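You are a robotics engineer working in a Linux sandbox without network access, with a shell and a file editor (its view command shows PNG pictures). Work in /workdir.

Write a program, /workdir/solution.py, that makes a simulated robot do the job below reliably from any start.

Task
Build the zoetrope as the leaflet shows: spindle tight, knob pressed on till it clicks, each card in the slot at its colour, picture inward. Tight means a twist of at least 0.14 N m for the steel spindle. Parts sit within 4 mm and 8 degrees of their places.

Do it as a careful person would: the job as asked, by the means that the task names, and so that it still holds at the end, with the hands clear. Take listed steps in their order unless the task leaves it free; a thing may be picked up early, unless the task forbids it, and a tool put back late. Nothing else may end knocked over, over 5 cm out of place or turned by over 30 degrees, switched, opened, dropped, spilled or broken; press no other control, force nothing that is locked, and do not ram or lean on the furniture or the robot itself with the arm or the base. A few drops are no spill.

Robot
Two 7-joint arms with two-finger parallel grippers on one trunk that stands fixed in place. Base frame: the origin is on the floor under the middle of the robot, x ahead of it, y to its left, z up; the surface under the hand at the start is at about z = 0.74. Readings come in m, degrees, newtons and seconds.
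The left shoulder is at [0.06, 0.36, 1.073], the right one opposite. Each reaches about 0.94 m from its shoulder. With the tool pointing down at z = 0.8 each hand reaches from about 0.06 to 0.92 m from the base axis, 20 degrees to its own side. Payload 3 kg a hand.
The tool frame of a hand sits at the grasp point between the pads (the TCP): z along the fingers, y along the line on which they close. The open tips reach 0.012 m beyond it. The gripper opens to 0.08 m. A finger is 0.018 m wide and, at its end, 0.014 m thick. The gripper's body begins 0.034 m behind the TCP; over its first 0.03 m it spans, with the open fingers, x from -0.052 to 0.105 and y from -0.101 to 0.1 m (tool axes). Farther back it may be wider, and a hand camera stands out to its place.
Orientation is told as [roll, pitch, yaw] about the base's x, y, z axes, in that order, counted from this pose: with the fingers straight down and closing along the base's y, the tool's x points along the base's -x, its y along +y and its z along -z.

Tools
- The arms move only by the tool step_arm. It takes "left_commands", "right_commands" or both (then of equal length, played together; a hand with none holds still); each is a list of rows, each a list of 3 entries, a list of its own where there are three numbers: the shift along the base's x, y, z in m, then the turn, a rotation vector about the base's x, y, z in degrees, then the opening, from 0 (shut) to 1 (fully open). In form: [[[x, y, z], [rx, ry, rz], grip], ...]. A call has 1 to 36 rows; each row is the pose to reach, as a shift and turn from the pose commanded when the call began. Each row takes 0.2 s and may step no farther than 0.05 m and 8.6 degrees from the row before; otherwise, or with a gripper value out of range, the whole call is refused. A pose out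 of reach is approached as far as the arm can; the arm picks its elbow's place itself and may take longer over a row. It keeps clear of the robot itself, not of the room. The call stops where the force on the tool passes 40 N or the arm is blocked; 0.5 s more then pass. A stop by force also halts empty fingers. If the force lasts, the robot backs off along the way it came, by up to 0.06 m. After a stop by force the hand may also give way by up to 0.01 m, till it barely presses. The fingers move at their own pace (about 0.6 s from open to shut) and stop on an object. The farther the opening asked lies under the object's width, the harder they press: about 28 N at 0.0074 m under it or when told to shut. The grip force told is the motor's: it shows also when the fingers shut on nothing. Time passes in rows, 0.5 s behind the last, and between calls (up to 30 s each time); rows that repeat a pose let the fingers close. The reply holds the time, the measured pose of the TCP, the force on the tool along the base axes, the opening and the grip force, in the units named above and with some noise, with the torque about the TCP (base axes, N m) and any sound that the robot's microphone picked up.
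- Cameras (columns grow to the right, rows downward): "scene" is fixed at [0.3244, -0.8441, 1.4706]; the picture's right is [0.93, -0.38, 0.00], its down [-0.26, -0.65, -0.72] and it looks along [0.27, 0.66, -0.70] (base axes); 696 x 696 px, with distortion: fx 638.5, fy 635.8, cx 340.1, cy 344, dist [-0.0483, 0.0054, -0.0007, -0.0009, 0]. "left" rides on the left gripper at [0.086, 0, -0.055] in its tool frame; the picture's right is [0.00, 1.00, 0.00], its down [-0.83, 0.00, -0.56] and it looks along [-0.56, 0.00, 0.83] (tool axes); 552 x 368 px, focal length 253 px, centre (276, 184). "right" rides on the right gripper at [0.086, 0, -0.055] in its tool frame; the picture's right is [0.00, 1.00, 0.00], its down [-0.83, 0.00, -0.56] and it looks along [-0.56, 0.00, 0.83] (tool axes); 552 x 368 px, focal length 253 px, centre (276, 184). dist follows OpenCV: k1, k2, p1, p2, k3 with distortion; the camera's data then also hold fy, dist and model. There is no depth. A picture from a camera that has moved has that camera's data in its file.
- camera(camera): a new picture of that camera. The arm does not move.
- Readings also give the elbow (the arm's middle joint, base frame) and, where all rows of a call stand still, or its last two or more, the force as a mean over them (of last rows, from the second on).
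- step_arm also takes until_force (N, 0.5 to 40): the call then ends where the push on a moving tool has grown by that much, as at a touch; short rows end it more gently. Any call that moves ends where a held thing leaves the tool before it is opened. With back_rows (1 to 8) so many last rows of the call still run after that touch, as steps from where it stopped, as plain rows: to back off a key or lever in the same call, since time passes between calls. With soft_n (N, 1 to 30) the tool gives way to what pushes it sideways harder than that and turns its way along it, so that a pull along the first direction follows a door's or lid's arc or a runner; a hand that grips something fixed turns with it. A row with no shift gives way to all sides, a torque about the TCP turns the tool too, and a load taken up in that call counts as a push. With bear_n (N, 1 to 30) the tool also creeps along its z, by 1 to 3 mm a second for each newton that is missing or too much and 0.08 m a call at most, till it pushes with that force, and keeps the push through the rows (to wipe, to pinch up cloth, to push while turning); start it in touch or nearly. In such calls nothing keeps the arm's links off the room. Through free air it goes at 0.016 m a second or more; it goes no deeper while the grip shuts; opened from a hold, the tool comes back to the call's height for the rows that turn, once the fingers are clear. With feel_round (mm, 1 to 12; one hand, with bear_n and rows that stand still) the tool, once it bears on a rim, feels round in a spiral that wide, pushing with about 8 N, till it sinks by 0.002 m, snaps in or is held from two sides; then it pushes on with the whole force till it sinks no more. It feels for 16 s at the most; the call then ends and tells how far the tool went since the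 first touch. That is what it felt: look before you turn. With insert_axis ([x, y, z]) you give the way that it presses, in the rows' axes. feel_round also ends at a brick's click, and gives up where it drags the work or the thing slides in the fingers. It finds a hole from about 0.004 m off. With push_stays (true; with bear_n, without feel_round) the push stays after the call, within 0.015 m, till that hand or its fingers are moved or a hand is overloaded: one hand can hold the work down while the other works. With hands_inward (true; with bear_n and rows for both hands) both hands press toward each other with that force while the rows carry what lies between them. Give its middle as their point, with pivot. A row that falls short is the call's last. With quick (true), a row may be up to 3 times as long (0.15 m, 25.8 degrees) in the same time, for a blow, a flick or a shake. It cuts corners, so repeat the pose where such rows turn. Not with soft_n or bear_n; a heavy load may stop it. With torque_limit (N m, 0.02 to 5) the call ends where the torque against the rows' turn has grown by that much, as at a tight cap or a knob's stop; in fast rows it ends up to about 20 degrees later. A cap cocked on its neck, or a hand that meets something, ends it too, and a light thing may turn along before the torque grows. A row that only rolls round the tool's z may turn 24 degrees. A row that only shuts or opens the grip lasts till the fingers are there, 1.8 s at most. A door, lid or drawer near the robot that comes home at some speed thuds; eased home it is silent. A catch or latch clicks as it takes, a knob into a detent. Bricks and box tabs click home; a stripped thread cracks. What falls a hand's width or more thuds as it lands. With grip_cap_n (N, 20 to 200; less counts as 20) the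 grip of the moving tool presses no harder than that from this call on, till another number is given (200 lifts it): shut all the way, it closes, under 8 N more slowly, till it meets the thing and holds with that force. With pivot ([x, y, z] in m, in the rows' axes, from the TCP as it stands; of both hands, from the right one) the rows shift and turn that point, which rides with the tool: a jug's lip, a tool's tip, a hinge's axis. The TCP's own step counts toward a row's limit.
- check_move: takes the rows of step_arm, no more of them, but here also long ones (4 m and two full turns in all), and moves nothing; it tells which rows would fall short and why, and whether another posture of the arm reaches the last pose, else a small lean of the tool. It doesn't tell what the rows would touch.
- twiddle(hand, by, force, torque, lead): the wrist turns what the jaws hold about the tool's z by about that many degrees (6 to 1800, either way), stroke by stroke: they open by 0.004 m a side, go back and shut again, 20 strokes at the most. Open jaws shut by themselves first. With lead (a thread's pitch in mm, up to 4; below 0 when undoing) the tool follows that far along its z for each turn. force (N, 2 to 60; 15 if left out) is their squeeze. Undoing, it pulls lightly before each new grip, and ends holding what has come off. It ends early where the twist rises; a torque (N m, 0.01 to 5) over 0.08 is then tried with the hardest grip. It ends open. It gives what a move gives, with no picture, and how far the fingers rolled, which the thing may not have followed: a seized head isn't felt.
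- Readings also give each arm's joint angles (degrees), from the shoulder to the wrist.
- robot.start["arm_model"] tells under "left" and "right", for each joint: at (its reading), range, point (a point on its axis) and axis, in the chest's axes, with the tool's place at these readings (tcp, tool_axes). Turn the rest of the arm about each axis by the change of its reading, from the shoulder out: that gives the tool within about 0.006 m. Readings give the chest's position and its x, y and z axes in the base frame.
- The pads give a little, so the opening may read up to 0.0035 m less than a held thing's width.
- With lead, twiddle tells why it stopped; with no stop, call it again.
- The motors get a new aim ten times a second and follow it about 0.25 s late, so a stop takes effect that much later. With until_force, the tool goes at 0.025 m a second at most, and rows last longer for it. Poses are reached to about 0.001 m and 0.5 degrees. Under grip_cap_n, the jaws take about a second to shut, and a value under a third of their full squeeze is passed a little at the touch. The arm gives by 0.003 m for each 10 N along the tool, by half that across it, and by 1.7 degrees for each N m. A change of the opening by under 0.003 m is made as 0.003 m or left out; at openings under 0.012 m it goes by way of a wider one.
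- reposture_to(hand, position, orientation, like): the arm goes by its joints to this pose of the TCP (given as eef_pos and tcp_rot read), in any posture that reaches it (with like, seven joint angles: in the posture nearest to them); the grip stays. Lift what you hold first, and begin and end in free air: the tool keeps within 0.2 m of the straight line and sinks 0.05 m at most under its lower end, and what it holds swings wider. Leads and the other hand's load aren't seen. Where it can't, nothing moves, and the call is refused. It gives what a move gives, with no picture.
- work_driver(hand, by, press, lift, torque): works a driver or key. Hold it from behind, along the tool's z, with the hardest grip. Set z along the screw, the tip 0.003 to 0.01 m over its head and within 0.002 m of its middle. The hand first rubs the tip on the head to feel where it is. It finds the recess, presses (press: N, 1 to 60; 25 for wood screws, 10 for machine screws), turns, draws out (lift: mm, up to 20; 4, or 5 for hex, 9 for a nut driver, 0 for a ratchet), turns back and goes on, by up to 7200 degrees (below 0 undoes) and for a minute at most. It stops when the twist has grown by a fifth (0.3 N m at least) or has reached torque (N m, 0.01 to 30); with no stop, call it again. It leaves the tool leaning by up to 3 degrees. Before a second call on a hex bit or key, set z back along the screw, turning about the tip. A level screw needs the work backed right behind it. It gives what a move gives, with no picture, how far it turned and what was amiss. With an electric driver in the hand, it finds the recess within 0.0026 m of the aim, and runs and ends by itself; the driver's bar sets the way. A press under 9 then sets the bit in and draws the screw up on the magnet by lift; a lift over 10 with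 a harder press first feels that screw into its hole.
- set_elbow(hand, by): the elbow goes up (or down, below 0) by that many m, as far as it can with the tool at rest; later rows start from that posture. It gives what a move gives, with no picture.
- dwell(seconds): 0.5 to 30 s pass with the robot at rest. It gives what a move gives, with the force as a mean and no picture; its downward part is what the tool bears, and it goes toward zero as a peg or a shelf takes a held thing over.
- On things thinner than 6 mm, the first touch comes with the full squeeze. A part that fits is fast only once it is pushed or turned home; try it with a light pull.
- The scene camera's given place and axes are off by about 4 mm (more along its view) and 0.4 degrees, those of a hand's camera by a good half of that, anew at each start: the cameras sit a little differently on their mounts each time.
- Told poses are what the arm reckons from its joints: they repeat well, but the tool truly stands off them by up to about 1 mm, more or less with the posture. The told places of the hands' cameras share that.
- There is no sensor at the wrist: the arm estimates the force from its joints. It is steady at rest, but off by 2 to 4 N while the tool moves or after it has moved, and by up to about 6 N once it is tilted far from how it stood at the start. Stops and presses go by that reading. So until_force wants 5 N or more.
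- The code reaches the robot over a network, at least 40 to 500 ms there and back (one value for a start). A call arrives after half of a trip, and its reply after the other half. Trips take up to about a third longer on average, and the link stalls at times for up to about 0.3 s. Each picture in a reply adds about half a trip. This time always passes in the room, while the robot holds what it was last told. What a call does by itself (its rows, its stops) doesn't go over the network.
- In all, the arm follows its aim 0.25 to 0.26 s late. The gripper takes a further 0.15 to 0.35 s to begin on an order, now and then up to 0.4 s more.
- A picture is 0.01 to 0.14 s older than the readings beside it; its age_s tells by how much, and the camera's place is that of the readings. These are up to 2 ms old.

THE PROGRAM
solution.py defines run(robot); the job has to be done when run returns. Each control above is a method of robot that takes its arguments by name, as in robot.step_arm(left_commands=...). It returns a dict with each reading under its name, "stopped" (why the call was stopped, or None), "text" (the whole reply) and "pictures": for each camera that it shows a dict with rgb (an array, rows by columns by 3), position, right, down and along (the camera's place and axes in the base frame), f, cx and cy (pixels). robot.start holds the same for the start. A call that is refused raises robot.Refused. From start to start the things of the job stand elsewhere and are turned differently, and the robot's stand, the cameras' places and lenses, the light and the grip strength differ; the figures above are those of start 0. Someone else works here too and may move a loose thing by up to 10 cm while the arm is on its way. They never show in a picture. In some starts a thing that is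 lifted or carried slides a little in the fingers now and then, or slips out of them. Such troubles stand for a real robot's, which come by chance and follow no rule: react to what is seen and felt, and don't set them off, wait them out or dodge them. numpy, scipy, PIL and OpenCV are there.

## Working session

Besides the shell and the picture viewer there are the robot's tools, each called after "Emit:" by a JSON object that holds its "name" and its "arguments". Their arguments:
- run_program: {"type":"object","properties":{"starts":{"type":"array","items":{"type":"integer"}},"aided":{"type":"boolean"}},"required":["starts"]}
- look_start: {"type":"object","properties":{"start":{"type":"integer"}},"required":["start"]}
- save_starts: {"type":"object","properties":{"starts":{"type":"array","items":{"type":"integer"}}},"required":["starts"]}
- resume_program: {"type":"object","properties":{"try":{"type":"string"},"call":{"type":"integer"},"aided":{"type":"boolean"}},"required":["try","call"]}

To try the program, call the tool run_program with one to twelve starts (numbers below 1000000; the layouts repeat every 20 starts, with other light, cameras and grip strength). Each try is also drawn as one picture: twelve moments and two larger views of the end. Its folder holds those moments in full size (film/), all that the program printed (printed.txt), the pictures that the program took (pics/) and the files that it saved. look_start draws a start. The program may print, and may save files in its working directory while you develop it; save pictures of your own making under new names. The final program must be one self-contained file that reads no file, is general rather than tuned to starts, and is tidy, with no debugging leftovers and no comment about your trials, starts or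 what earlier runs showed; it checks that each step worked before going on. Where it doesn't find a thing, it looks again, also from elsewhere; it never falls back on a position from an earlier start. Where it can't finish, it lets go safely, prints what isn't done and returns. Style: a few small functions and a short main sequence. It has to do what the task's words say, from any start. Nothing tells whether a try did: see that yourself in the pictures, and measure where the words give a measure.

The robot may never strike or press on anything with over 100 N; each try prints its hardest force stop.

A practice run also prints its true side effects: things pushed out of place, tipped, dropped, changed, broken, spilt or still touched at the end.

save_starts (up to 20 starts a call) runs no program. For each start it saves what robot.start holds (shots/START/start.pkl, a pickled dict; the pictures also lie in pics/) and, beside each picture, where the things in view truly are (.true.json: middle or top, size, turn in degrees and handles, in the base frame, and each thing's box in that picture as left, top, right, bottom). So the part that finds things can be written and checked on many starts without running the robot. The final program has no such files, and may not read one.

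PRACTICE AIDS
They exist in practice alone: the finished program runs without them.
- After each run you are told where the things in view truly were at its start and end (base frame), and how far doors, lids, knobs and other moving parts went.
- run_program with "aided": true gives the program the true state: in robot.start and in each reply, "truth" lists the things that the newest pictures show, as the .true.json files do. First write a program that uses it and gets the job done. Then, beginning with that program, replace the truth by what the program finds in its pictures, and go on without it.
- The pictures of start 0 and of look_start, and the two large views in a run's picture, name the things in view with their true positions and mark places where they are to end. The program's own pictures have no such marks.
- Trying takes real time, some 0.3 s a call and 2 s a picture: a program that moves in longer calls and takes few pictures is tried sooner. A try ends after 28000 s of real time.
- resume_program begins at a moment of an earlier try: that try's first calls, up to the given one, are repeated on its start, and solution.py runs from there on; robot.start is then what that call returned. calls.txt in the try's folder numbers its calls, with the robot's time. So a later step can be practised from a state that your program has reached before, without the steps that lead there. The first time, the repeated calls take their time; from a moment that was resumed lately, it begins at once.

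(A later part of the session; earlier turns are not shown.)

View /workdir/v/a.png

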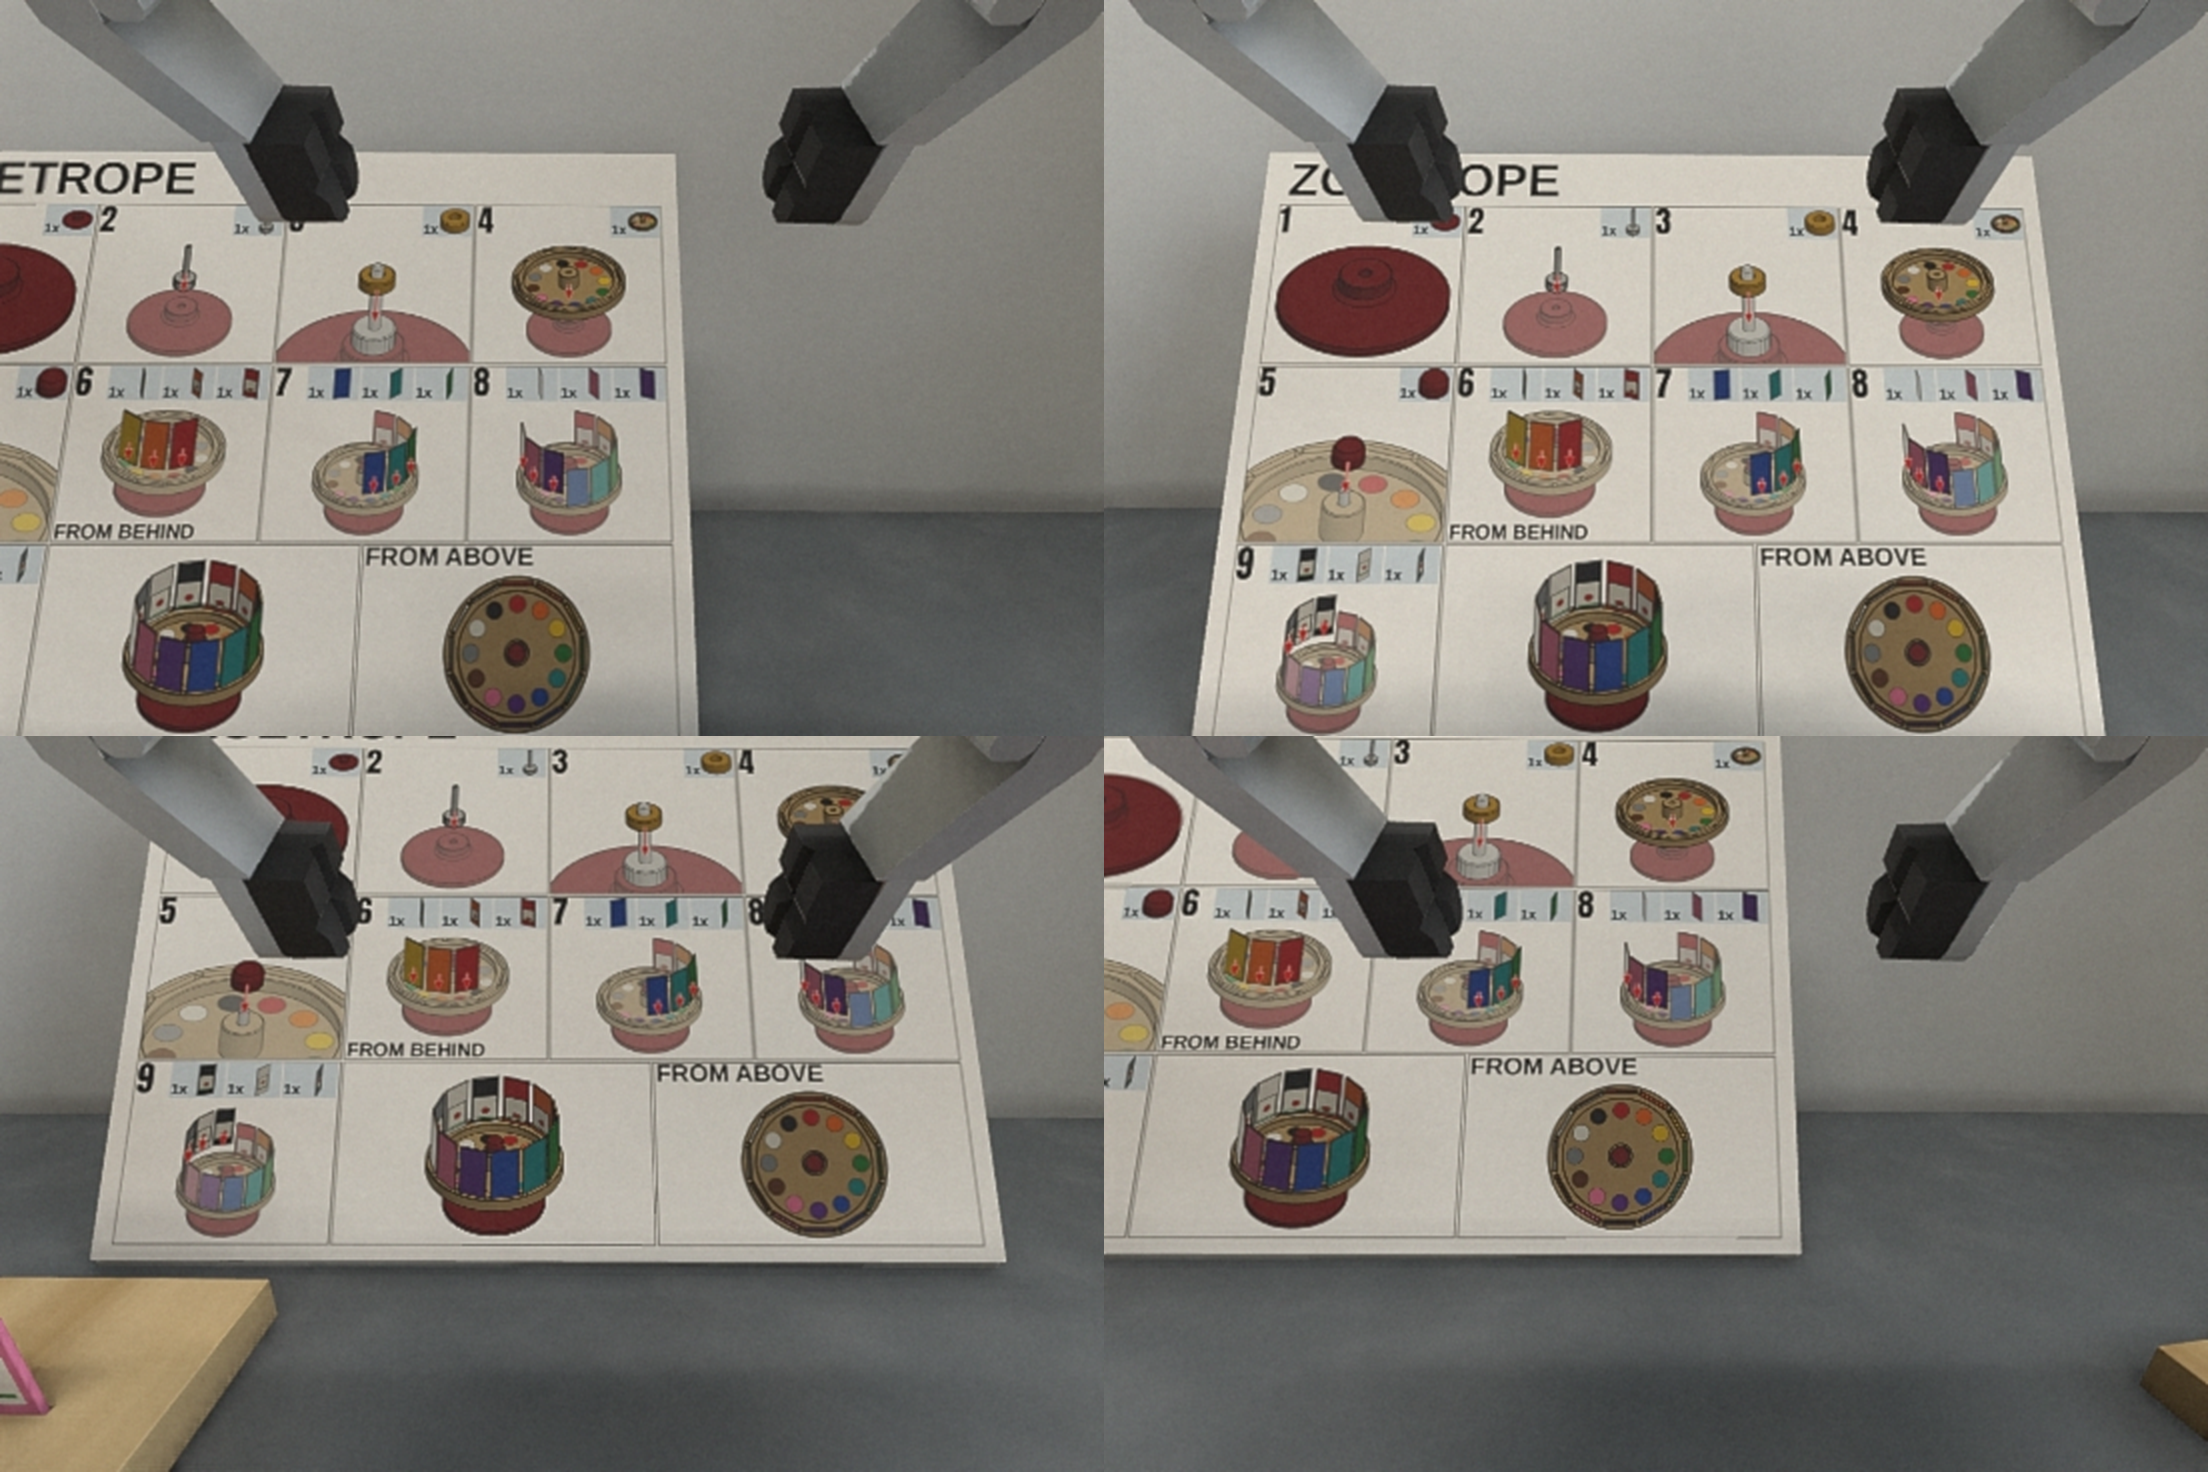

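```bash
mkdir -p /workdir/dev; cd /workdir
cat > dev/base.py <<'EOF'
import os, time, pickle, sys
import numpy as np, cv2
from scipy.spatial.transform import Rotation as Rot
np.set_printoptions(precision=4,suppress=True,linewidth=160)
R0=np.diag([-1.,1,-1])
CAM_P=np.array([0.086,0,-0.055]); CAM_A=np.array([-0.563,0,0.8265])
def rmat(rpy): return Rot.from_euler('xyz',rpy,degrees=True).as_matrix()@R0
def ori(yaw=0,pitch=0,roll=0): return rmat([roll,pitch,yaw])
LOG=open('log.txt','a') if os.path.exists('printed.txt') else sys.stdout
def log(*a): print(*a,file=LOG,flush=True)
class Bot:
    def __init__(s,robot):
        s.robot=robot; s.r=robot.start; s.n=0; s.truth=robot.start.get('truth')
        s.cmd={h:list(s.pose(h)) for h in('left','right')}
        s.g={h:min(1,s.r[h+'_width']/0.08) if s.r[h+'_grasp_force']<5 else 0 for h in('left','right')}
    def pose(s,h): return np.array(s.r[h+'_eef_pos']),rmat(s.r[h+'_tcp_rot'])
    def T(s,n): return next((t for t in s.truth if n in t['name']),None)
    def call(s,name,**k):
        r=getattr(s.robot,name)(**k)
        if 'truth' in r: s.truth=r['truth']
        if 'left_eef_pos' in r: s.r=r
        return r
    def brief(s,h,r=None):
        r=r or s.r
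        skip=('left','right','chest','t:')
        extra=[l for l in r['text'].split('\n') if not l.startswith(skip) or 'allow' in l]
        return f"t={r['t']} {h} p={r[h+'_eef_pos']} rot={r[h+'_tcp_rot']} F={r[h+'_contact_force']} T={r[h+'_ft_torque']} w={r[h+'_width']} g={r[h+'_grasp_force']} q={r[h+'_joint angles']} stopped={r['stopped']} {extra}"
    def rows(s,h,p,R,g,step,hold=0,n=None):
        p0,Ra=s.cmd[h]
        d=np.array(p)-p0; rv=Rot.from_matrix(R@Ra.T).as_rotvec(degrees=True)
        n=n or int(max(np.linalg.norm(d)/step,np.linalg.norm(rv)/8))+1
        rows=[[list(d*(i+1)/n),list(rv*(i+1)/n),g] for i in range(n)]
        return rows+[rows[-1]]*hold
    def go(s,h,p=None,R=None,g=None,step=0.04,hold=0,**k):
        p=s.cmd[h][0] if p is None else np.array(p,float); R=s.cmd[h][1] if R is None else R
        if g is not None: s.g[h]=g
        r=s.call('step_arm',**{h+'_commands':s.rows(h,p,R,s.g[h],step,hold)},**k)
        s.cmd[h]=[p,R]
        pm,Rm=s.pose(h)
        log('go',p,k,'err',(pm-p)*1000,Rot.from_matrix(Rm@R.T).as_rotvec(degrees=True).round(2),s.brief(h))
        if r['stopped'] or k: s.sync(h)
        return r
    def sync(s,h): s.cmd[h]=list(s.pose(h))
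    def cam(s,c,tag=''):
        r=s.call('camera',camera=c); pic=r['pictures'][c]
        d=dict(pic); d['read']={k:v for k,v in s.r.items() if k not in('pictures','text','arm_model')}; d['truth']=s.truth; d['cam']=c
        pickle.dump(d,open(f'p{s.n:03d}_{c}_{tag}.pkl','wb')); s.n+=1
        return pic
    def look(s,h,P,d,R,tag='',**k):
        s.go(h,np.array(P)-R@(CAM_P+d*CAM_A),R,hold=1,**k); return s.cam(h,tag)
EOF
cat > dev/e1.py <<'EOF'
def run(robot):
    b=Bot(robot)
    C=lambda n:np.array(b.T(n)['centre'])
    foot,dish,sp,ring=C('foot'),C('dish'),C('spindle'),C('ring')
    b.look('right',foot,0.17,ori(0,34),'foot_top')
    b.look('right',foot,0.14,ori(0,0),'foot')
    b.go('right',[0.55,-0.2,1.0],ori())
    b.look('right',dish,0.2,ori(0,34),'dish_top')
    b.look('right',dish,0.17,ori(0,0),'dish')
    b.look('right',dish+[-0.06,0,0],0.13,ori(0,20),'dish_near')
    b.go('right',[0.6,-0.35,0.95],ori())
    b.look('right',sp,0.17,ori(0,0),'spindle')
    b.go('right',sp+[0,0,0.02],ori(0,0),hold=1); b.cam('right','spindle_grasp')
    b.go('right',sp+[0,0,0.1],ori(0,0))
    b.look('right',ring,0.14,ori(0,0),'ring')
    b.go('right',[0.55,-0.5,0.79],ori(0,0),hold=1); b.cam('right','knob')
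    b.go('right',[0.55,-0.3,1.0],ori())
    # servo precision
    p=np.array([0.6,-0.2,1.0])
    b.go('right',p,ori()); b.go('right',hold=2); b.go('right',hold=4)
    for d in([0.0003,0,0],[0.0006,0,0],[0.0009,0,0],[0.0009,0.0003,0],[0.0009,0.0006,0],[0,0,0],[0,0,-0.01],[0,0,-0.02],[0,0,0]):
        b.go('right',p+d,hold=1)
    # left camera looks at right hand
    b.go('right',[0.55,-0.05,1.0],ori(0),g=0.3)
    b.go('left',[0.55,0.25,1.05],ori(-90,-56),hold=1); b.cam('left','hand_side')
    b.go('right',[0.55,-0.0,1.0],ori(90),hold=1); b.cam('left','hand_front')
    b.go('right',[0.55,-0.2,1.0],ori(0),g=0,hold=3); b.cam('right','closed')
    b.go('left',[0.55,0.3,1.0],ori(0))
    rack=np.mean([t['centre'] for t in b.truth if 'card' in t['name']],0)
    b.look('left',rack,0.25,ori(0,0),'rack')
    b.look('left',rack,0.25,ori(0,-20),'rack2')
    c=C('blue')
    b.go('left',c+[0,0,0.12],ori(90),g=0.3); b.go('left',c+[0,0,0.06],hold=1); b.cam('left','card90')
    b.go('left',c+[0,0,0.12],ori(0)); b.go('left',c+[0,0,0.12],ori(-90)); b.go('left',c+[0,0,0.06],hold=1); b.cam('left','card-90')
    b.go('left',c+[0,0,0.12])
EOF
cat > dev/mk.sh <<'EOF'
#!/bin/bash
cd /workdir; cat dev/base.py dev/$1.py > solution.py
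EOF
chmod +x dev/mk.sh; dev/mk.sh e1
cat > dev/sheet.py <<'EOF'
import sys,glob,pickle,numpy as np,cv2
# usage: sheet.py out.png cols scale files...
out,cols,sc=sys.argv[1],int(sys.argv[2]),float(sys.argv[3]); ims=[]
for f in sys.argv[4:]:
    im=pickle.load(open(f,'rb'))['rgb'][...,::-1] if f.endswith('pkl') else cv2.imread(f)
    im=cv2.resize(np.ascontiguousarray(im),None,fx=sc,fy=sc,interpolation=cv2.INTER_CUBIC if sc>=1 else cv2.INTER_AREA)
    cv2.putText(im,f.split('/')[-1][:-4],(4,14),0,0.5,(0,255,255),1); ims.append(im)
H=max(i.shape[0] for i in ims);W=max(i.shape[1] for i in ims)
S=np.zeros((H*((len(ims)+cols-1)//cols),W*cols,3),np.uint8)
for k,i in enumerate(ims): S[k//cols*H:k//cols*H+i.shape[0],k%cols*W:k%cols*W+i.shape[1]]=i
cv2.imwrite(out,S)
EOF
```

```text
(no output)
```

Emit:
{"name": "run_program", "arguments": {"starts": [0], "aided": true}}

```text
start 0: the program ran to its end; ended at 78 s after 54 calls; force stops 0; side effects: none; picture: runs/004_start0/film.png
truly, at the start (base frame, m): zoetrope foot middle [0.605, -0.019, 0.757], turned -18.0 degrees; brass bearing ring middle [0.508, -0.55, 0.745], turned 93.0 degrees; red zoetrope card middle [0.552, 0.372, 0.788], turned -90.0 degrees; orange zoetrope card middle [0.617, 0.228, 0.788], turned -90.0 degrees; yellow zoetrope card middle [0.749, 0.3, 0.788], turned -90.0 degrees; green zoetrope card middle [0.618, 0.372, 0.788], turned -90.0 degrees; teal zoetrope card middle [0.683, 0.228, 0.788], turned -90.0 degrees; blue zoetrope card middle [0.551, 0.3, 0.788], turned -90.0 degrees; purple zoetrope card middle [0.684, 0.372, 0.788], turned -90.0 degrees; pink zoetrope card middle [0.749, 0.228, 0.788], turned -90.0 degrees; brown zoetrope card middle [0.617,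 0.3, 0.788], turned -90.0 degrees; grey zoetrope card middle [0.75, 0.372, 0.788], turned -90.0 degrees; white zoetrope card middle [0.551, 0.228, 0.788], turned -90.0 degrees; black zoetrope card middle [0.683, 0.3, 0.788], turned -90.0 degrees; slotted zoetrope dish middle [0.7, -0.391, 0.773], turned -143.0 degrees; steel spindle middle [0.523, -0.341, 0.786], turned -81.0 degrees
truly, at the end (base frame, m): zoetrope foot middle [0.647, 0.046, 0.757], turned -18.0 degrees; brass bearing ring middle [0.508, -0.55, 0.745], turned 93.0 degrees; red zoetrope card middle [0.552, 0.372, 0.788], turned -90.0 degrees; orange zoetrope card middle [0.617, 0.228, 0.788], turned -90.0 degrees; green zoetrope card middle [0.618, 0.372, 0.788], turned -90.0 degrees; teal zoetrope card middle [0.683, 0.228, 0.788], turned -90.0 degrees; blue zoetrope card middle [0.551, 0.3, 0.788], turned -90.0 degrees; purple zoetrope card middle [0.684, 0.372, 0.788], turned -90.0 degrees; pink zoetrope card middle [0.749, 0.228, 0.788], turned -90.0 degrees; brown zoetrope card middle [0.617, 0.3, 0.788], turned -90.0 degrees; white zoetrope card middle [0.551, 0.228, 0.788], turned -90.0 degrees; black zoetrope card middle [0.683, 0.3, 0.788], turned -90.0 degrees; slotted zoetrope dish middle [0.7, -0.391, 0.773], turned -143.0 degrees; steel spindle middle [0.523, -0.341, 0.786], turned -81.0 degrees; spindle knob middle [0.561, -0.532, 0.767], turned -12.0 degrees; zoetrope card board middle [0.658, 0.3, 0.749], turned -90.0 degrees
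```

```bash
cd /workdir; R=runs/004_start0; ls $R/*.pkl; cut -c1-210 $R/log.txt | sed -n 13,28p; python3 dev/sheet.py v/a.png 3 1.2 $R/p00[0-8]*.pkl; python3 dev/sheet.py v/b.png 3 1.2 $R/p009*.pkl $R/p01*.pkl; python3 -c "
import pickle,glob
for f in sorted(glob.glob('$R/*.pkl')):
    d=pickle.load(open(f,'rb')); print(f[-22:],[ (t['centre']) for t in d['truth'] if 'foot' in t['name']],[t for t in d['truth'] if ('knob' in t['name'] or 'board' in t['name']) and ('knob' in f or 'rack2' in f)])
"
```

```text
runs/004_start0/p000_right_foot_top.pkl
runs/004_start0/p001_right_foot.pkl
runs/004_start0/p002_right_dish_top.pkl
runs/004_start0/p003_right_dish.pkl
runs/004_start0/p004_right_dish_near.pkl
runs/004_start0/p005_right_spindle.pkl
runs/004_start0/p006_right_spindle_grasp.pkl
runs/004_start0/p007_right_ring.pkl
runs/004_start0/p008_right_knob.pkl
runs/004_start0/p009_left_hand_side.pkl
runs/004_start0/p010_left_hand_front.pkl
runs/004_start0/p011_right_closed.pkl
runs/004_start0/p012_left_rack.pkl
runs/004_start0/p013_left_rack2.pkl
runs/004_start0/p014_left_card90.pkl
runs/004_start0/p015_left_card-90.pkl
go [ 0.55 -0.3   1.  ] {} err [-3.6  2.9  1.8] [-0.1 -0.4 -0.1] t=28.4 right p=[0.5464, -0.2971, 1.0018] rot=[-0.1, -0.4, -0.1] F=[0.3, -0.1, -1.1] T=[0.04, -0.19, 0.1] w=0.08 g=0.0 q=[13.3, -4.9, -5.8, 135.4, 
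go [ 0.6 -0.2  1. ] {} err [-3.7  2.   1.8] [-0.  -0.4 -0.1] t=30.4 right p=[0.5963, -0.198, 1.0018] rot=[0.0, -0.4, -0.1] F=[0.2, 0.8, 0.5] T=[0.01, -0.01, 0.08] w=0.08 g=0.1 q=[17.7, 6.3, -0.9, 121.5, 0.0, 51
go [ 0.6 -0.2  1. ] {} err [-3.4  2.9  1.8] [ 0.  -0.4  0. ] t=32.5 right p=[0.5966, -0.1971, 1.0018] rot=[0.0, -0.4, 0.0] F=[0.8, 0.4, 0.1] T=[0.01, 0.05, 0.09] w=0.08 g=0.1 q=[17.7, 6.4, -0.8, 121.3, 0.0, 51.
go [ 0.6 -0.2  1. ] {} err [-3.4  2.8  1.7] [ 0.  -0.4  0. ] t=34.3 right p=[0.5966, -0.1972, 1.0017] rot=[0.0, -0.4, 0.0] F=[1.0, 0.3, 0.1] T=[0.02, 0.07, 0.09] w=0.08 g=0.2 q=[17.7, 6.4, -0.8, 121.3, 0.0, 51.
go [ 0.6003 -0.2     1.    ] {} err [-3.7  2.8  1.7] [ 0.  -0.4  0. ] t=35.4 right p=[0.5966, -0.1972, 1.0017] rot=[0.0, -0.4, 0.0] F=[1.0, 0.4, -0.1] T=[0.01, 0.07, 0.09] w=0.08 g=0.1 q=[17.7, 6.4, -0.8, 121.3
go [ 0.6006 -0.2     1.    ] {} err [-3.1  2.6  1.9] [-0.  -0.4 -0.1] t=36.5 right p=[0.5975, -0.1974, 1.0019] rot=[0.0, -0.4, -0.1] F=[0.9, 0.3, -0.2] T=[0.03, 0.05, 0.11] w=0.08 g=0.1 q=[17.7, 6.5, -0.8, 121.
go [ 0.6009 -0.2     1.    ] {} err [-3.4  2.7  1.9] [ 0.  -0.4  0. ] t=37.6 right p=[0.5975, -0.1973, 1.0019] rot=[0.0, -0.4, 0.0] F=[0.8, 0.4, -0.3] T=[0.03, 0.05, 0.12] w=0.08 g=0.1 q=[17.7, 6.5, -0.8, 121.2
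go [ 0.6009 -0.1997  1.    ] {} err [-3.4  2.4  1.9] [ 0.  -0.4  0. ] t=38.7 right p=[0.5975, -0.1973, 1.0019] rot=[0.0, -0.4, 0.0] F=[0.7, 0.5, -0.4] T=[0.02, 0.03, 0.11] w=0.08 g=0.0 q=[17.7, 6.5, -0.8, 121.2
go [ 0.6009 -0.1994  1.    ] {} err [-3.2  2.8  1.7] [ 0.  -0.4  0. ] t=39.9 right p=[0.5977, -0.1966, 1.0017] rot=[0.0, -0.4, 0.0] F=[0.7, 0.4, 0.7] T=[-0.01, 0.08, 0.12] w=0.08 g=0.1 q=[17.7, 6.6, -0.8, 121.0
go [ 0.6 -0.2  1. ] {} err [-3.5  3.   1.7] [ 0.  -0.4  0. ] t=41.0 right p=[0.5965, -0.197, 1.0017] rot=[0.0, -0.4, 0.0] F=[0.5, 0.6, -0.8] T=[0.03, -0.01, 0.1] w=0.08 g=0.0 q=[17.7, 6.4, -0.8, 121.4, 0.0, 51.
go [ 0.6  -0.2   0.99] {} err [-3.4  2.8  1.2] [ 0.  -0.4  0. ] t=42.0 right p=[0.5966, -0.1972, 0.9912] rot=[0.0, -0.4, 0.0] F=[0.7, 0.5, -1.2] T=[0.09, -0.03, 0.15] w=0.08 g=0.0 q=[17.7, 7.2, -0.8, 121.9, 0.0
go [ 0.6  -0.2   0.98] {} err [-3.6  3.1  1.6] [ 0.  -0.4  0. ] t=43.2 right p=[0.5964, -0.1969, 0.9816] rot=[0.0, -0.4, 0.0] F=[0.0, 0.3, -0.2] T=[0.06, -0.08, 0.25] w=0.08 g=0.2 q=[17.7, 8.0, -0.8, 122.4, 0.0
go [ 0.6 -0.2  1. ] {} err [-3.6  3.   1.4] [-0.  -0.4 -0.1] t=44.3 right p=[0.5964, -0.197, 1.0014] rot=[0.0, -0.4, -0.1] F=[0.4, 0.9, -1.1] T=[-0.02, -0.18, 0.17] w=0.08 g=0.1 q=[17.6, 6.4, -0.7, 121.4, -0.1,
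go [ 0.55 -0.05  1.  ] {} err [-3.4  2.8  1.6] [-0.1 -0.4 -0.2] t=46.4 right p=[0.5466, -0.0472, 1.0016] rot=[-0.1, -0.4, -0.2] F=[0.3, 0.4, -1.6] T=[0.04, -0.23, -0.1] w=0.0241 g=0.0 q=[26.5, 9.3, 6.5, 117.5, 
go [0.55 0.25 1.05] {} err [ 0.1  0.  -0.1] [0.1 0.  0.2] t=49.9 left p=[0.5501, 0.25, 1.0499] rot=[0.0, -55.9, -89.8] F=[-1.9, 0.4, -3.2] T=[-0.01, -0.12, 0.2] w=0.08 g=0.0 q=[24.4, -2.2, -28.5, 131.8, 59.6, 7
go [ 0.55 -0.    1.  ] {} err [-3.4  2.7  1.5] [ 0.5 -0.1 -0.1] t=53.5 right p=[0.5466, 0.0027, 1.0015] rot=[-0.1, -0.5, 89.9] F=[0.1, 0.4, 0.1] T=[0.04, -0.22, -0.02] w=0.0241 g=0.1 q=[21.4, 14.3, 16.2, 111.1,
000_right_foot_top.pkl [[0.605, -0.019, 0.757]] []
t0/p001_right_foot.pkl [[0.647, 0.046, 0.757]] []
002_right_dish_top.pkl [[0.647, 0.046, 0.757]] []
t0/p003_right_dish.pkl [[0.647, 0.046, 0.757]] []
04_right_dish_near.pkl [[0.647, 0.046, 0.757]] []
p005_right_spindle.pkl [[0.647, 0.046, 0.757]] []
ight_spindle_grasp.pkl [[0.647, 0.046, 0.757]] []
t0/p007_right_ring.pkl [[0.647, 0.046, 0.757]] []
t0/p008_right_knob.pkl [[0.647, 0.046, 0.757]] []
009_left_hand_side.pkl [[0.647, 0.046, 0.757]] []
10_left_hand_front.pkl [[0.647, 0.046, 0.757]] []
/p011_right_closed.pkl [[0.647, 0.046, 0.757]] []
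rt0/p012_left_rack.pkl [[0.647, 0.046, 0.757]] []
t0/p013_left_rack2.pkl [[0.647, 0.046, 0.757]] []
0/p014_left_card90.pkl [[0.647, 0.046, 0.757]] []
/p015_left_card-90.pkl [[0.647, 0.046, 0.757]] []
```

View /workdir/v/a.png

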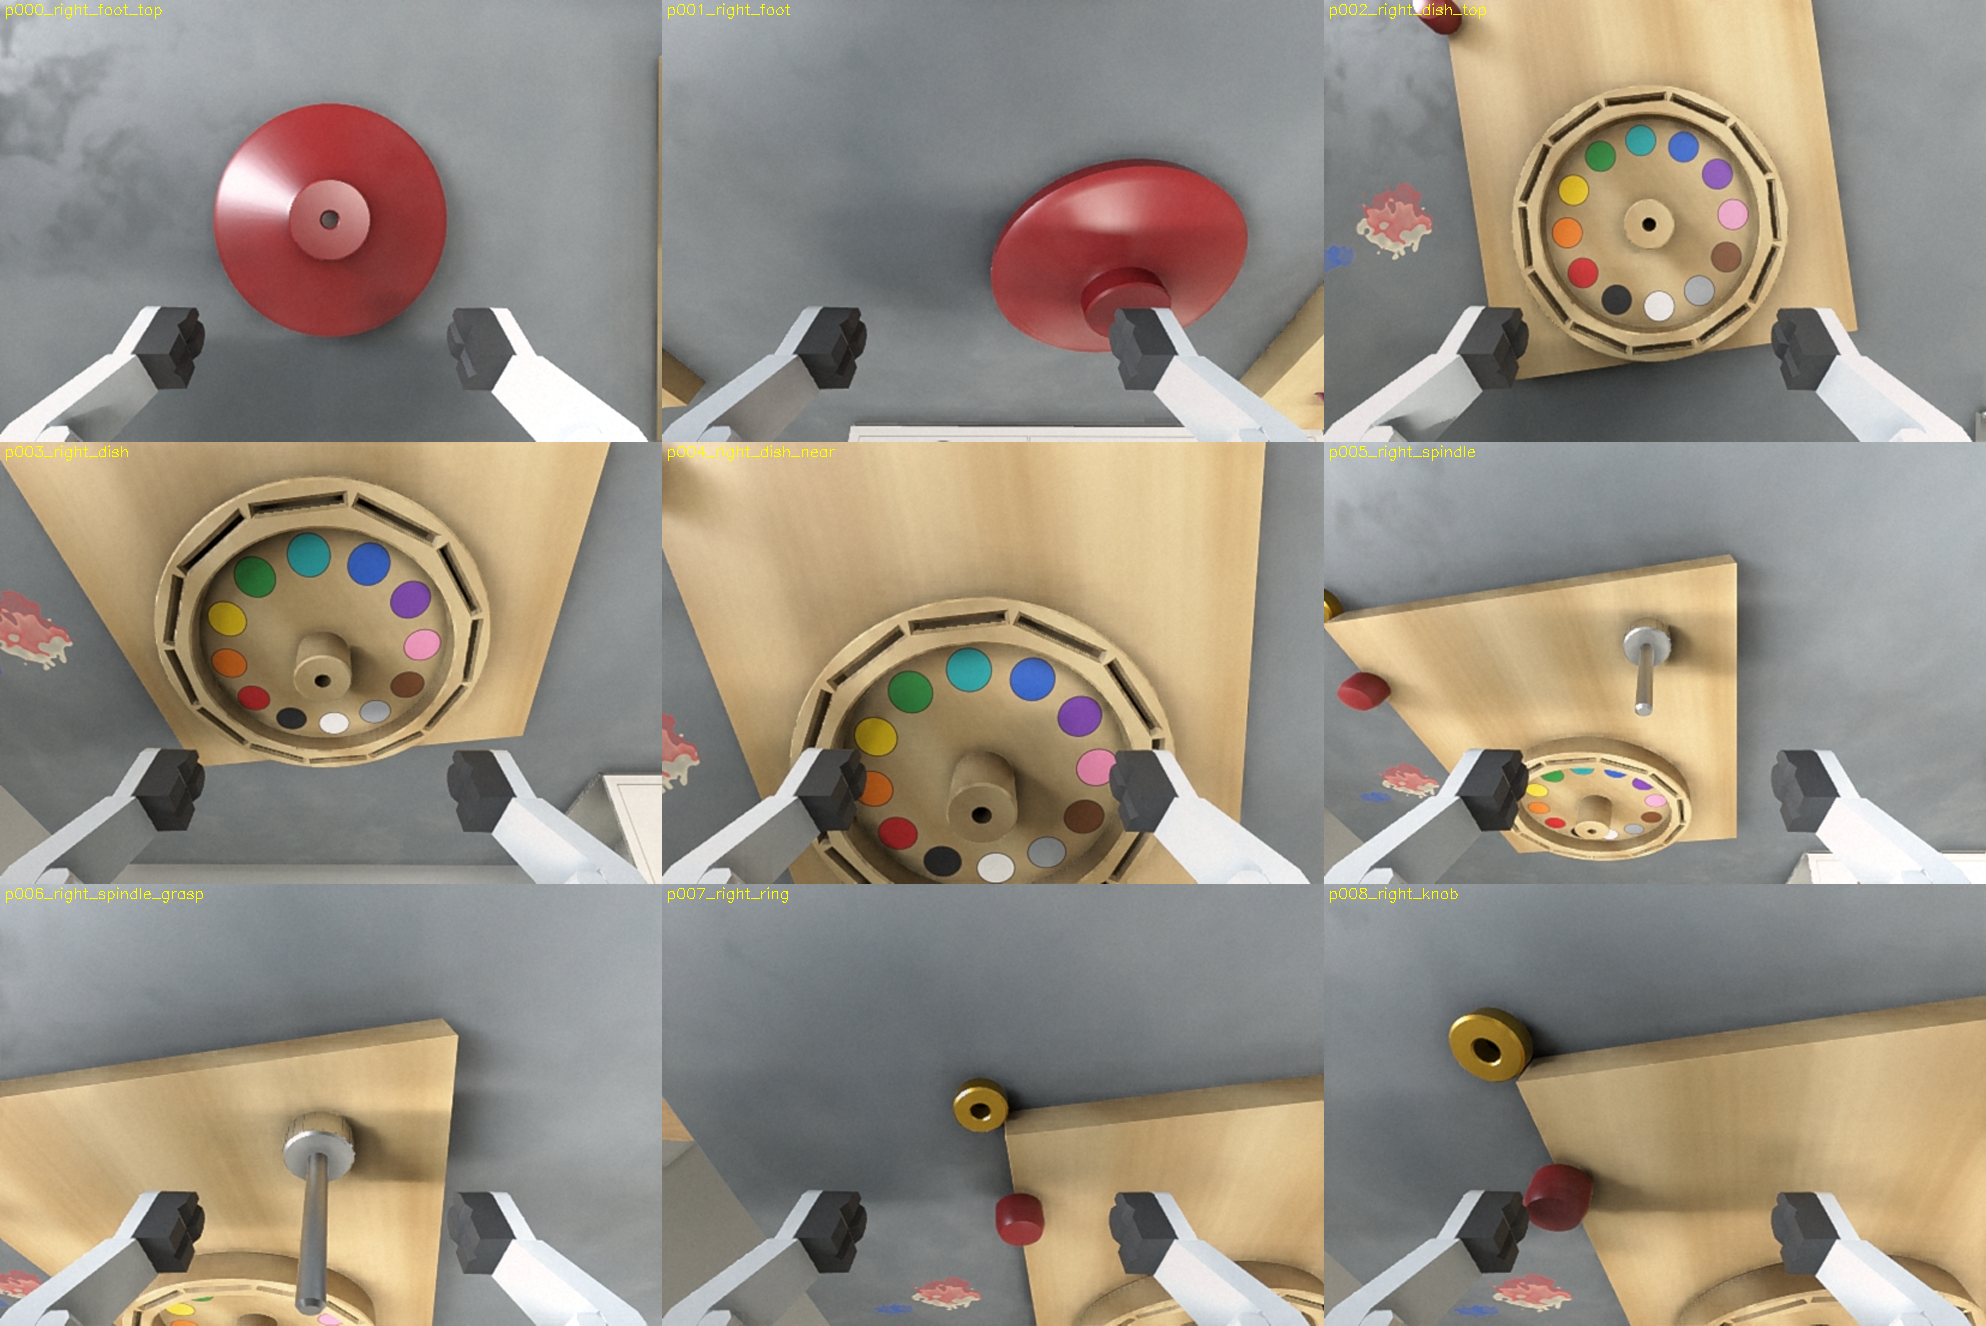

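View /workdir/v/b.png

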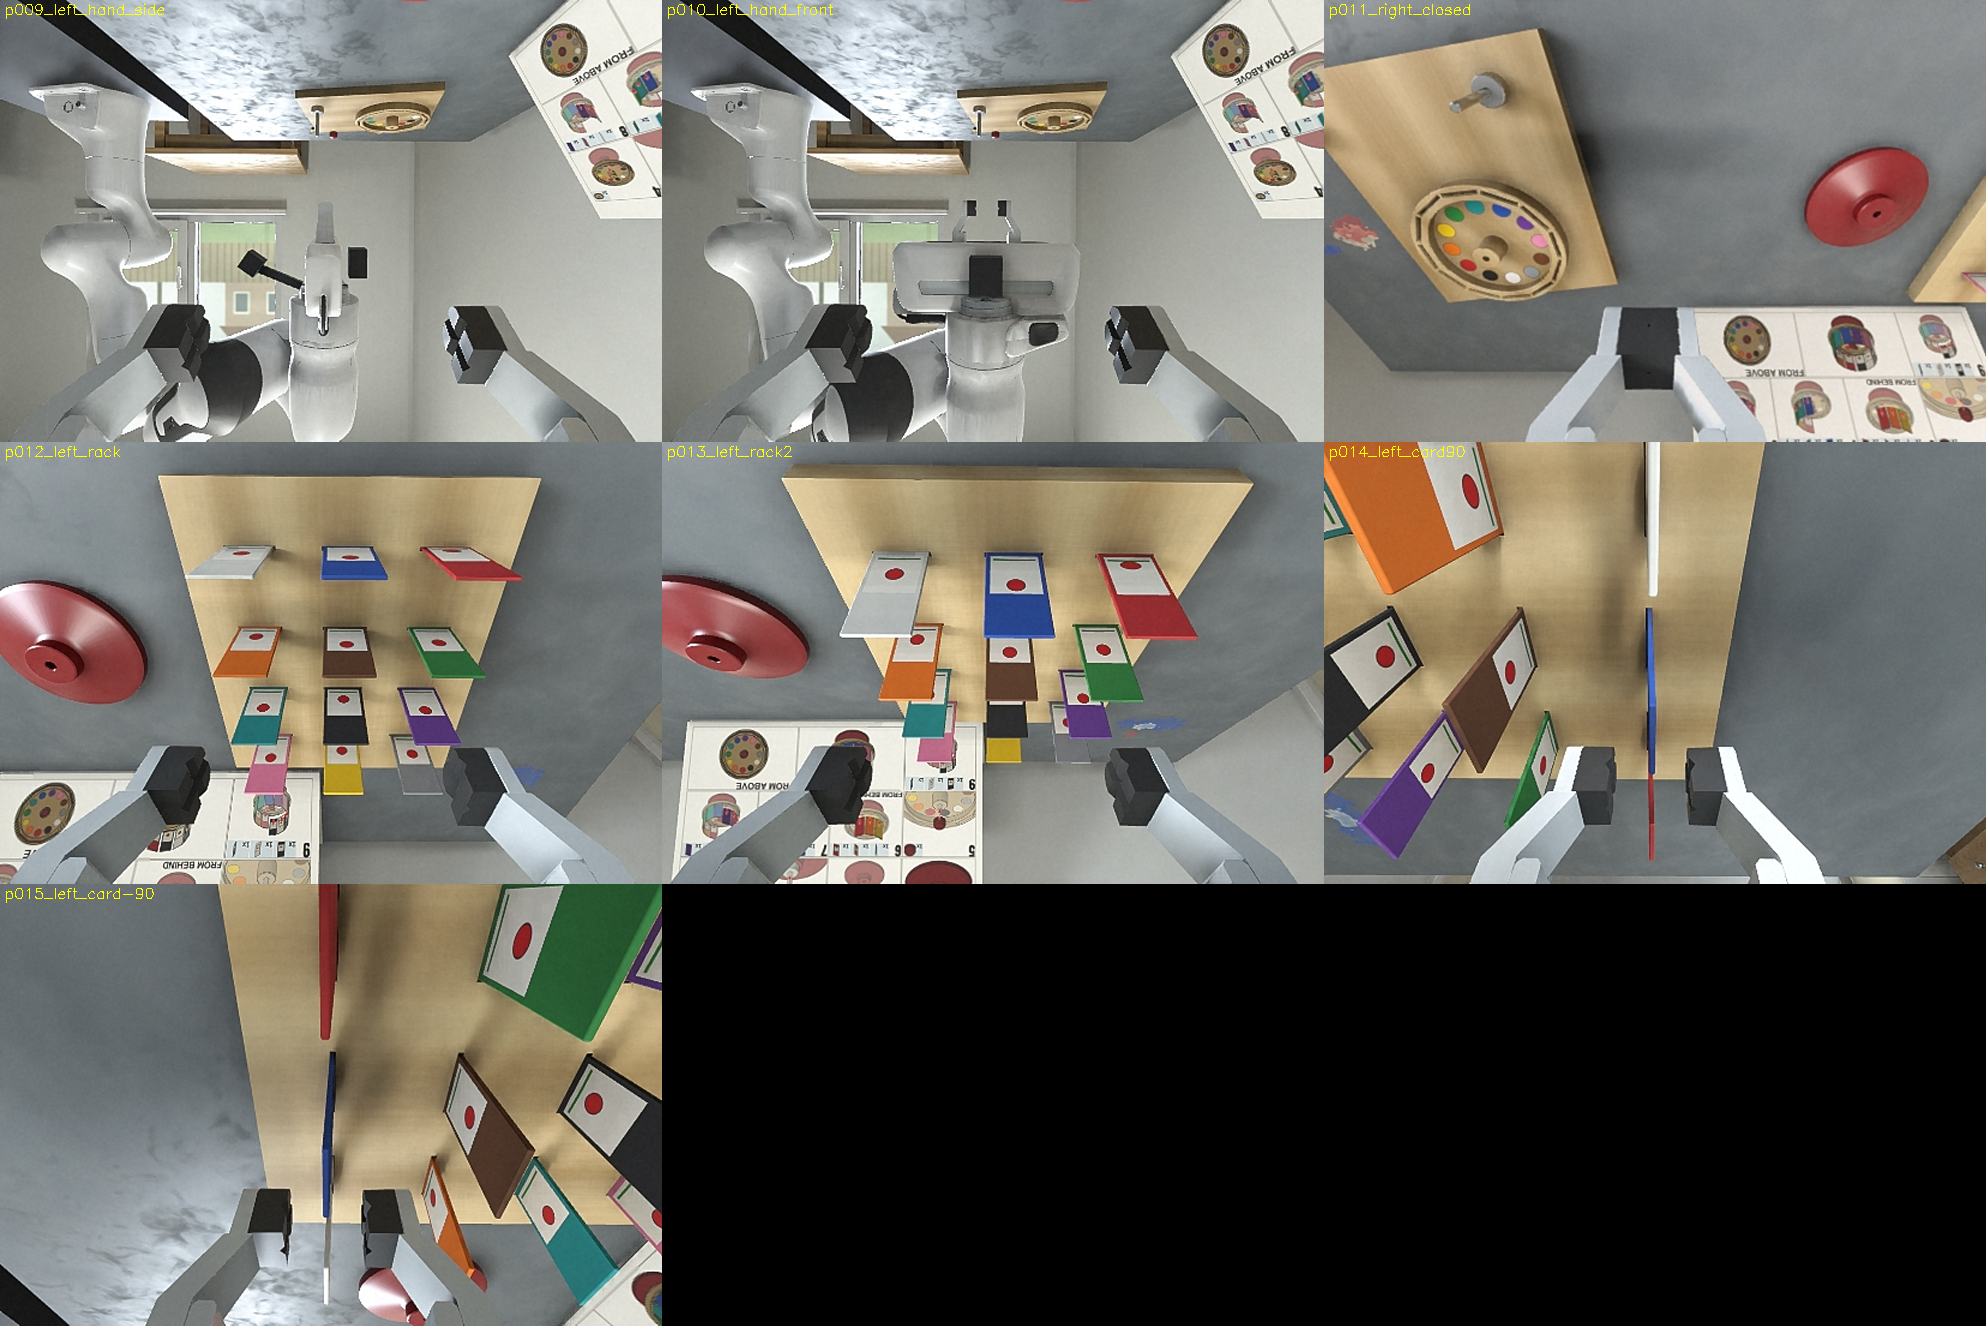

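```bash
cd /workdir; R=runs/004_start0; sed -E 's/F=.*q=/q=/' $R/log.txt | cut -c1-330 | sed -n '1,13p;29,40p'; python3 - <<'EOF'
import pickle,cv2,numpy as np
R='runs/004_start0/'
def crop(f,x0,y0,x1,y1,s):
    im=pickle.load(open(R+f,'rb'))['rgb'][y0:y1,x0:x1,::-1]
    return cv2.resize(np.ascontiguousarray(im),None,fx=s,fy=s,interpolation=cv2.INTER_CUBIC)
a=crop('p009_left_hand_side.pkl',180,150,340,320,4);b=crop('p010_left_hand_front.pkl',180,150,360,320,4)
c=crop('p004_right_dish_near.pkl',160,110,330,280,4)
cv2.imwrite('v/a.png',np.hstack([a,b,c]))
EOF
```

```text
go [ 0.6448 -0.019   0.8333] {} err [-0.0638 -1.1    -1.0166] [0.  0.3 0. ] t=2.6 right p=[0.6447, -0.0201, 0.8323] rot=[0.0, 34.3, 0.0] q=[21.0, 64.8, 9.4, 50.4, 6.6, 96.0, 26.3] stopped=None ["right joints allow a turn about the tool's z of: [100.0, -250.0]"]
go [ 0.6122 -0.019   0.8177] {} err [-0.18 -0.2  -0.21] [-0.1  0.1 -0.2] t=4.8 right p=[0.612, -0.0192, 0.8175] rot=[-0.1, 0.1, -0.2] q=[28.6, 37.5, 3.3, 104.0, -3.2, 38.7, 33.9] stopped=None ["right joints allow a turn about the tool's z of: [120.0, -270.0]"]
go [ 0.55 -0.2   1.  ] {} err [ 0.1 -0.6 -0.3] [ 0.1 -0.  -0.2] t=7.3 right p=[0.5501, -0.2006, 0.9997] rot=[0.1, 0.0, -0.2] q=[17.6, -0.5, 0.4, 130.4, 0.1, 50.1, 18.2] stopped=None ["right joints allow a turn about the tool's z of: [100.0, -220.0]"]
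go [ 0.7396 -0.391   0.8793] {} err [-3.8266  2.3     1.9826] [-0.17 -0.6   0.11] t=9.7 right p=[0.7358, -0.3887, 0.8813] rot=[-0.2, 33.4, 0.0] q=[-0.1, 69.2, -5.5, 33.9, 3.2, 110.4, -3.5] stopped=None ["right joints allow a turn about the tool's z of: [120.0, -210.0]"]
go [ 0.6903 -0.391   0.8585] {} err [-3.29   2.1    1.495] [ 0.  -0.4  0.1] t=12.1 right p=[0.687, -0.3889, 0.86] rot=[0.0, -0.4, 0.1] q=[3.0, 29.7, -5.8, 110.3, 4.6, 39.9, -5.7] stopped=None ["right joints allow a turn about the tool's z of: [150.0, -240.0]"]
go [ 0.67   -0.391   0.8179] {} err [-2.9747  2.6     1.6991] [-0.09 -0.4   0.13] t=14.0 right p=[0.667, -0.3884, 0.8196] rot=[-0.1, 19.6, 0.1] q=[2.7, 40.3, -6.0, 95.6, 3.2, 63.9, -4.5] stopped=None ["right joints allow a turn about the tool's z of: [150.0, -230.0]"]
go [ 0.6  -0.35  0.95] {} err [-2.3  3.1  1.6] [-0.  -0.4 -0.1] t=16.6 right p=[0.5977, -0.3469, 0.9516] rot=[0.0, -0.4, -0.1] q=[7.1, 7.3, -5.7, 128.6, 1.0, 43.7, 0.8] stopped=None ["right joints allow a turn about the tool's z of: [120.0, -210.0]"]
go [ 0.5133 -0.341   0.8715] {} err [-2.69   3.     1.395] [-0.  -0.4 -0.1] t=18.8 right p=[0.5106, -0.338, 0.8729] rot=[0.0, -0.4, -0.1] q=[7.9, 5.1, -4.9, 147.2, 0.8, 27.4, 2.3] stopped=None ["right joints allow a turn about the tool's z of: [120.0, -210.0]"]
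go [ 0.523 -0.341  0.806] {} err [-3.3  2.8  1.8] [-0.1 -0.4 -0. ] t=20.5 right p=[0.5197, -0.3382, 0.8078] rot=[-0.1, -0.4, 0.0] q=[7.1, 16.8, -3.8, 144.6, 3.2, 18.2, 0.5] stopped=None ["right joints allow a turn about the tool's z of: [160.0, -260.0]"]
go [ 0.523 -0.341  0.886] {} err [-3.   2.1  1. ] [-0.1 -0.5 -0.1] t=21.9 right p=[0.52, -0.3389, 0.887] rot=[-0.1, -0.5, -0.1] q=[7.8, 4.0, -5.1, 145.5, 0.5, 30.0, 2.4] stopped=None ["right joints allow a turn about the tool's z of: [110.0, -210.0]"]
go [ 0.5152 -0.55    0.8057] {} err [-3.28  2.3   1.59] [-0.1 -0.4 -0.1] t=24.0 right p=[0.5119, -0.5477, 0.8073] rot=[-0.1, -0.4, -0.1] q=[-9.5, 20.3, -11.4, 138.9, 11.3, 21.1, -30.6] stopped=None ["right joints allow a turn about the tool's z of: [180.0, -230.0]"]
go [ 0.55 -0.5   0.79] {} err [-2.8  3.   2. ] [-0.1 -0.4 -0. ] t=25.8 right p=[0.5472, -0.497, 0.792] rot=[-0.1, -0.4, 0.0] q=[-4.4, 24.4, -9.7, 135.1, 11.3, 20.7, -23.8] stopped=None ["right joints allow a turn about the tool's z of: [180.0, -240.0]"]
go [ 0.55 -0.3   1.  ] {} err [-3.6  2.9  1.8] [-0.1 -0.4 -0.1] t=28.4 right p=[0.5464, -0.2971, 1.0018] rot=[-0.1, -0.4, -0.1] q=[13.3, -4.9, -5.8, 135.4, -0.9, 49.1, 8.2] stopped=None ["right joints allow a turn about the tool's z of: [110.0, -210.0]"]
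go [ 0.55 -0.2   1.  ] {} err [-3.   3.   1.8] [ 0.1 -0.5 -0.2] t=57.5 right p=[0.547, -0.197, 1.0018] rot=[0.1, -0.5, -0.2] q=[13.9, -1.2, 4.6, 131.0, 0.0, 49.7, 18.7] stopped=None ["right joints allow a turn about the tool's z of: [100.0, -220.0]"]
go [0.55 0.3  1.  ] {} err [0.4 0.5 0.5] [ 0.3 -0.1  0.1] t=61.1 left p=[0.5504, 0.3005, 1.0005] rot=[0.3, -0.1, 0.1] q=[12.4, -4.0, -5.4, 134.5, -0.9, 49.4, 7.7] stopped=None ["left joints allow a turn about the tool's z of: [210.0, -110.0]"]
go [0.5798 0.2856 0.9357] {} err [ 0.45   0.5   -0.025] [ 0.2 -0.1 -0.2] t=62.5 left p=[0.5802, 0.2861, 0.9357] rot=[0.2, -0.1, -0.2] q=[12.8, 7.2, -4.7, 131.5, 0.5, 41.3, 7.6] stopped=None ["left joints allow a turn about the tool's z of: [220.0, -110.0]"]
go [0.5312 0.2856 0.9079] {} err [-0.093  -0.2    -0.1553] [ 0.19 -0.1   0.07] t=64.3 left p=[0.5311, 0.2854, 0.9077] rot=[0.2, -20.1, 0.0] q=[13.6, 1.3, -7.5, 153.4, -21.6, 5.8, 27.3] stopped=None ["left joints allow a turn about the tool's z of: [230.0, -90.0]"]
go [0.551 0.3   0.908] {} err [-0.1  0.4  0. ] [0.1 0.  0.2] t=67.7 left p=[0.5509, 0.3004, 0.908] rot=[0.0, -0.1, 90.2] q=[15.2, 6.1, -8.2, 138.3, 1.3, 35.7, 96.3] stopped=None ["left joints allow a turn about the tool's z of: [310.0, -20.0]"]
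go [0.551 0.3   0.848] {} err [-0.2  0.5  0.4] [ 0.1 -0.   0. ] t=69.1 left p=[0.5508, 0.3005, 0.8484] rot=[0.0, -0.1, 90.0] q=[14.7, 14.3, -7.3, 138.6, 3.8, 27.2, 94.3] stopped=None ["left joints allow a turn about the tool's z of: [350.0, -60.0]"]
go [0.551 0.3   0.908] {} err [ 0.6 -0.2  0.4] [ 0.1 -0.  -0.4] t=72.5 left p=[0.5516, 0.2998, 0.9084] rot=[0.1, 0.0, -0.4] q=[4.8, 6.1, 2.2, 138.1, -0.6, 35.8, 7.0] stopped=None ["left joints allow a turn about the tool's z of: [220.0, -110.0]"]
go [0.551 0.3   0.908] {} err [ 0.6 -0.5  0.2] [ 0.2 -0.  -0.4] t=75.5 left p=[0.5516, 0.2995, 0.9082] rot=[0.0, 0.2, -90.4] q=[-1.0, 6.2, 7.9, 138.1, -1.7, 35.8, -82.1] stopped=None ["left joints allow a turn about the tool's z of: [130.0, -200.0]"]
go [0.551 0.3   0.848] {} err [-0.2 -0.1 -0.1] [ 0.2 -0.  -0.1] t=76.8 left p=[0.5508, 0.2999, 0.8479] rot=[0.0, 0.2, -90.1] q=[-0.6, 14.4, 7.1, 138.6, -4.2, 27.2, -80.1] stopped=None ["left joints allow a turn about the tool's z of: [170.0, -240.0]"]
go [0.551 0.3   0.908] {} err [-0.2  0.1 -0.3] [ 0.2 -0.1 -0.2] t=78.3 left p=[0.5508, 0.3001, 0.9077] rot=[0.1, 0.2, -90.2] q=[-1.3, 6.1, 8.2, 138.3, -1.8, 35.6, -81.9] stopped=None ["left joints allow a turn about the tool's z of: [130.0, -200.0]"]
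```

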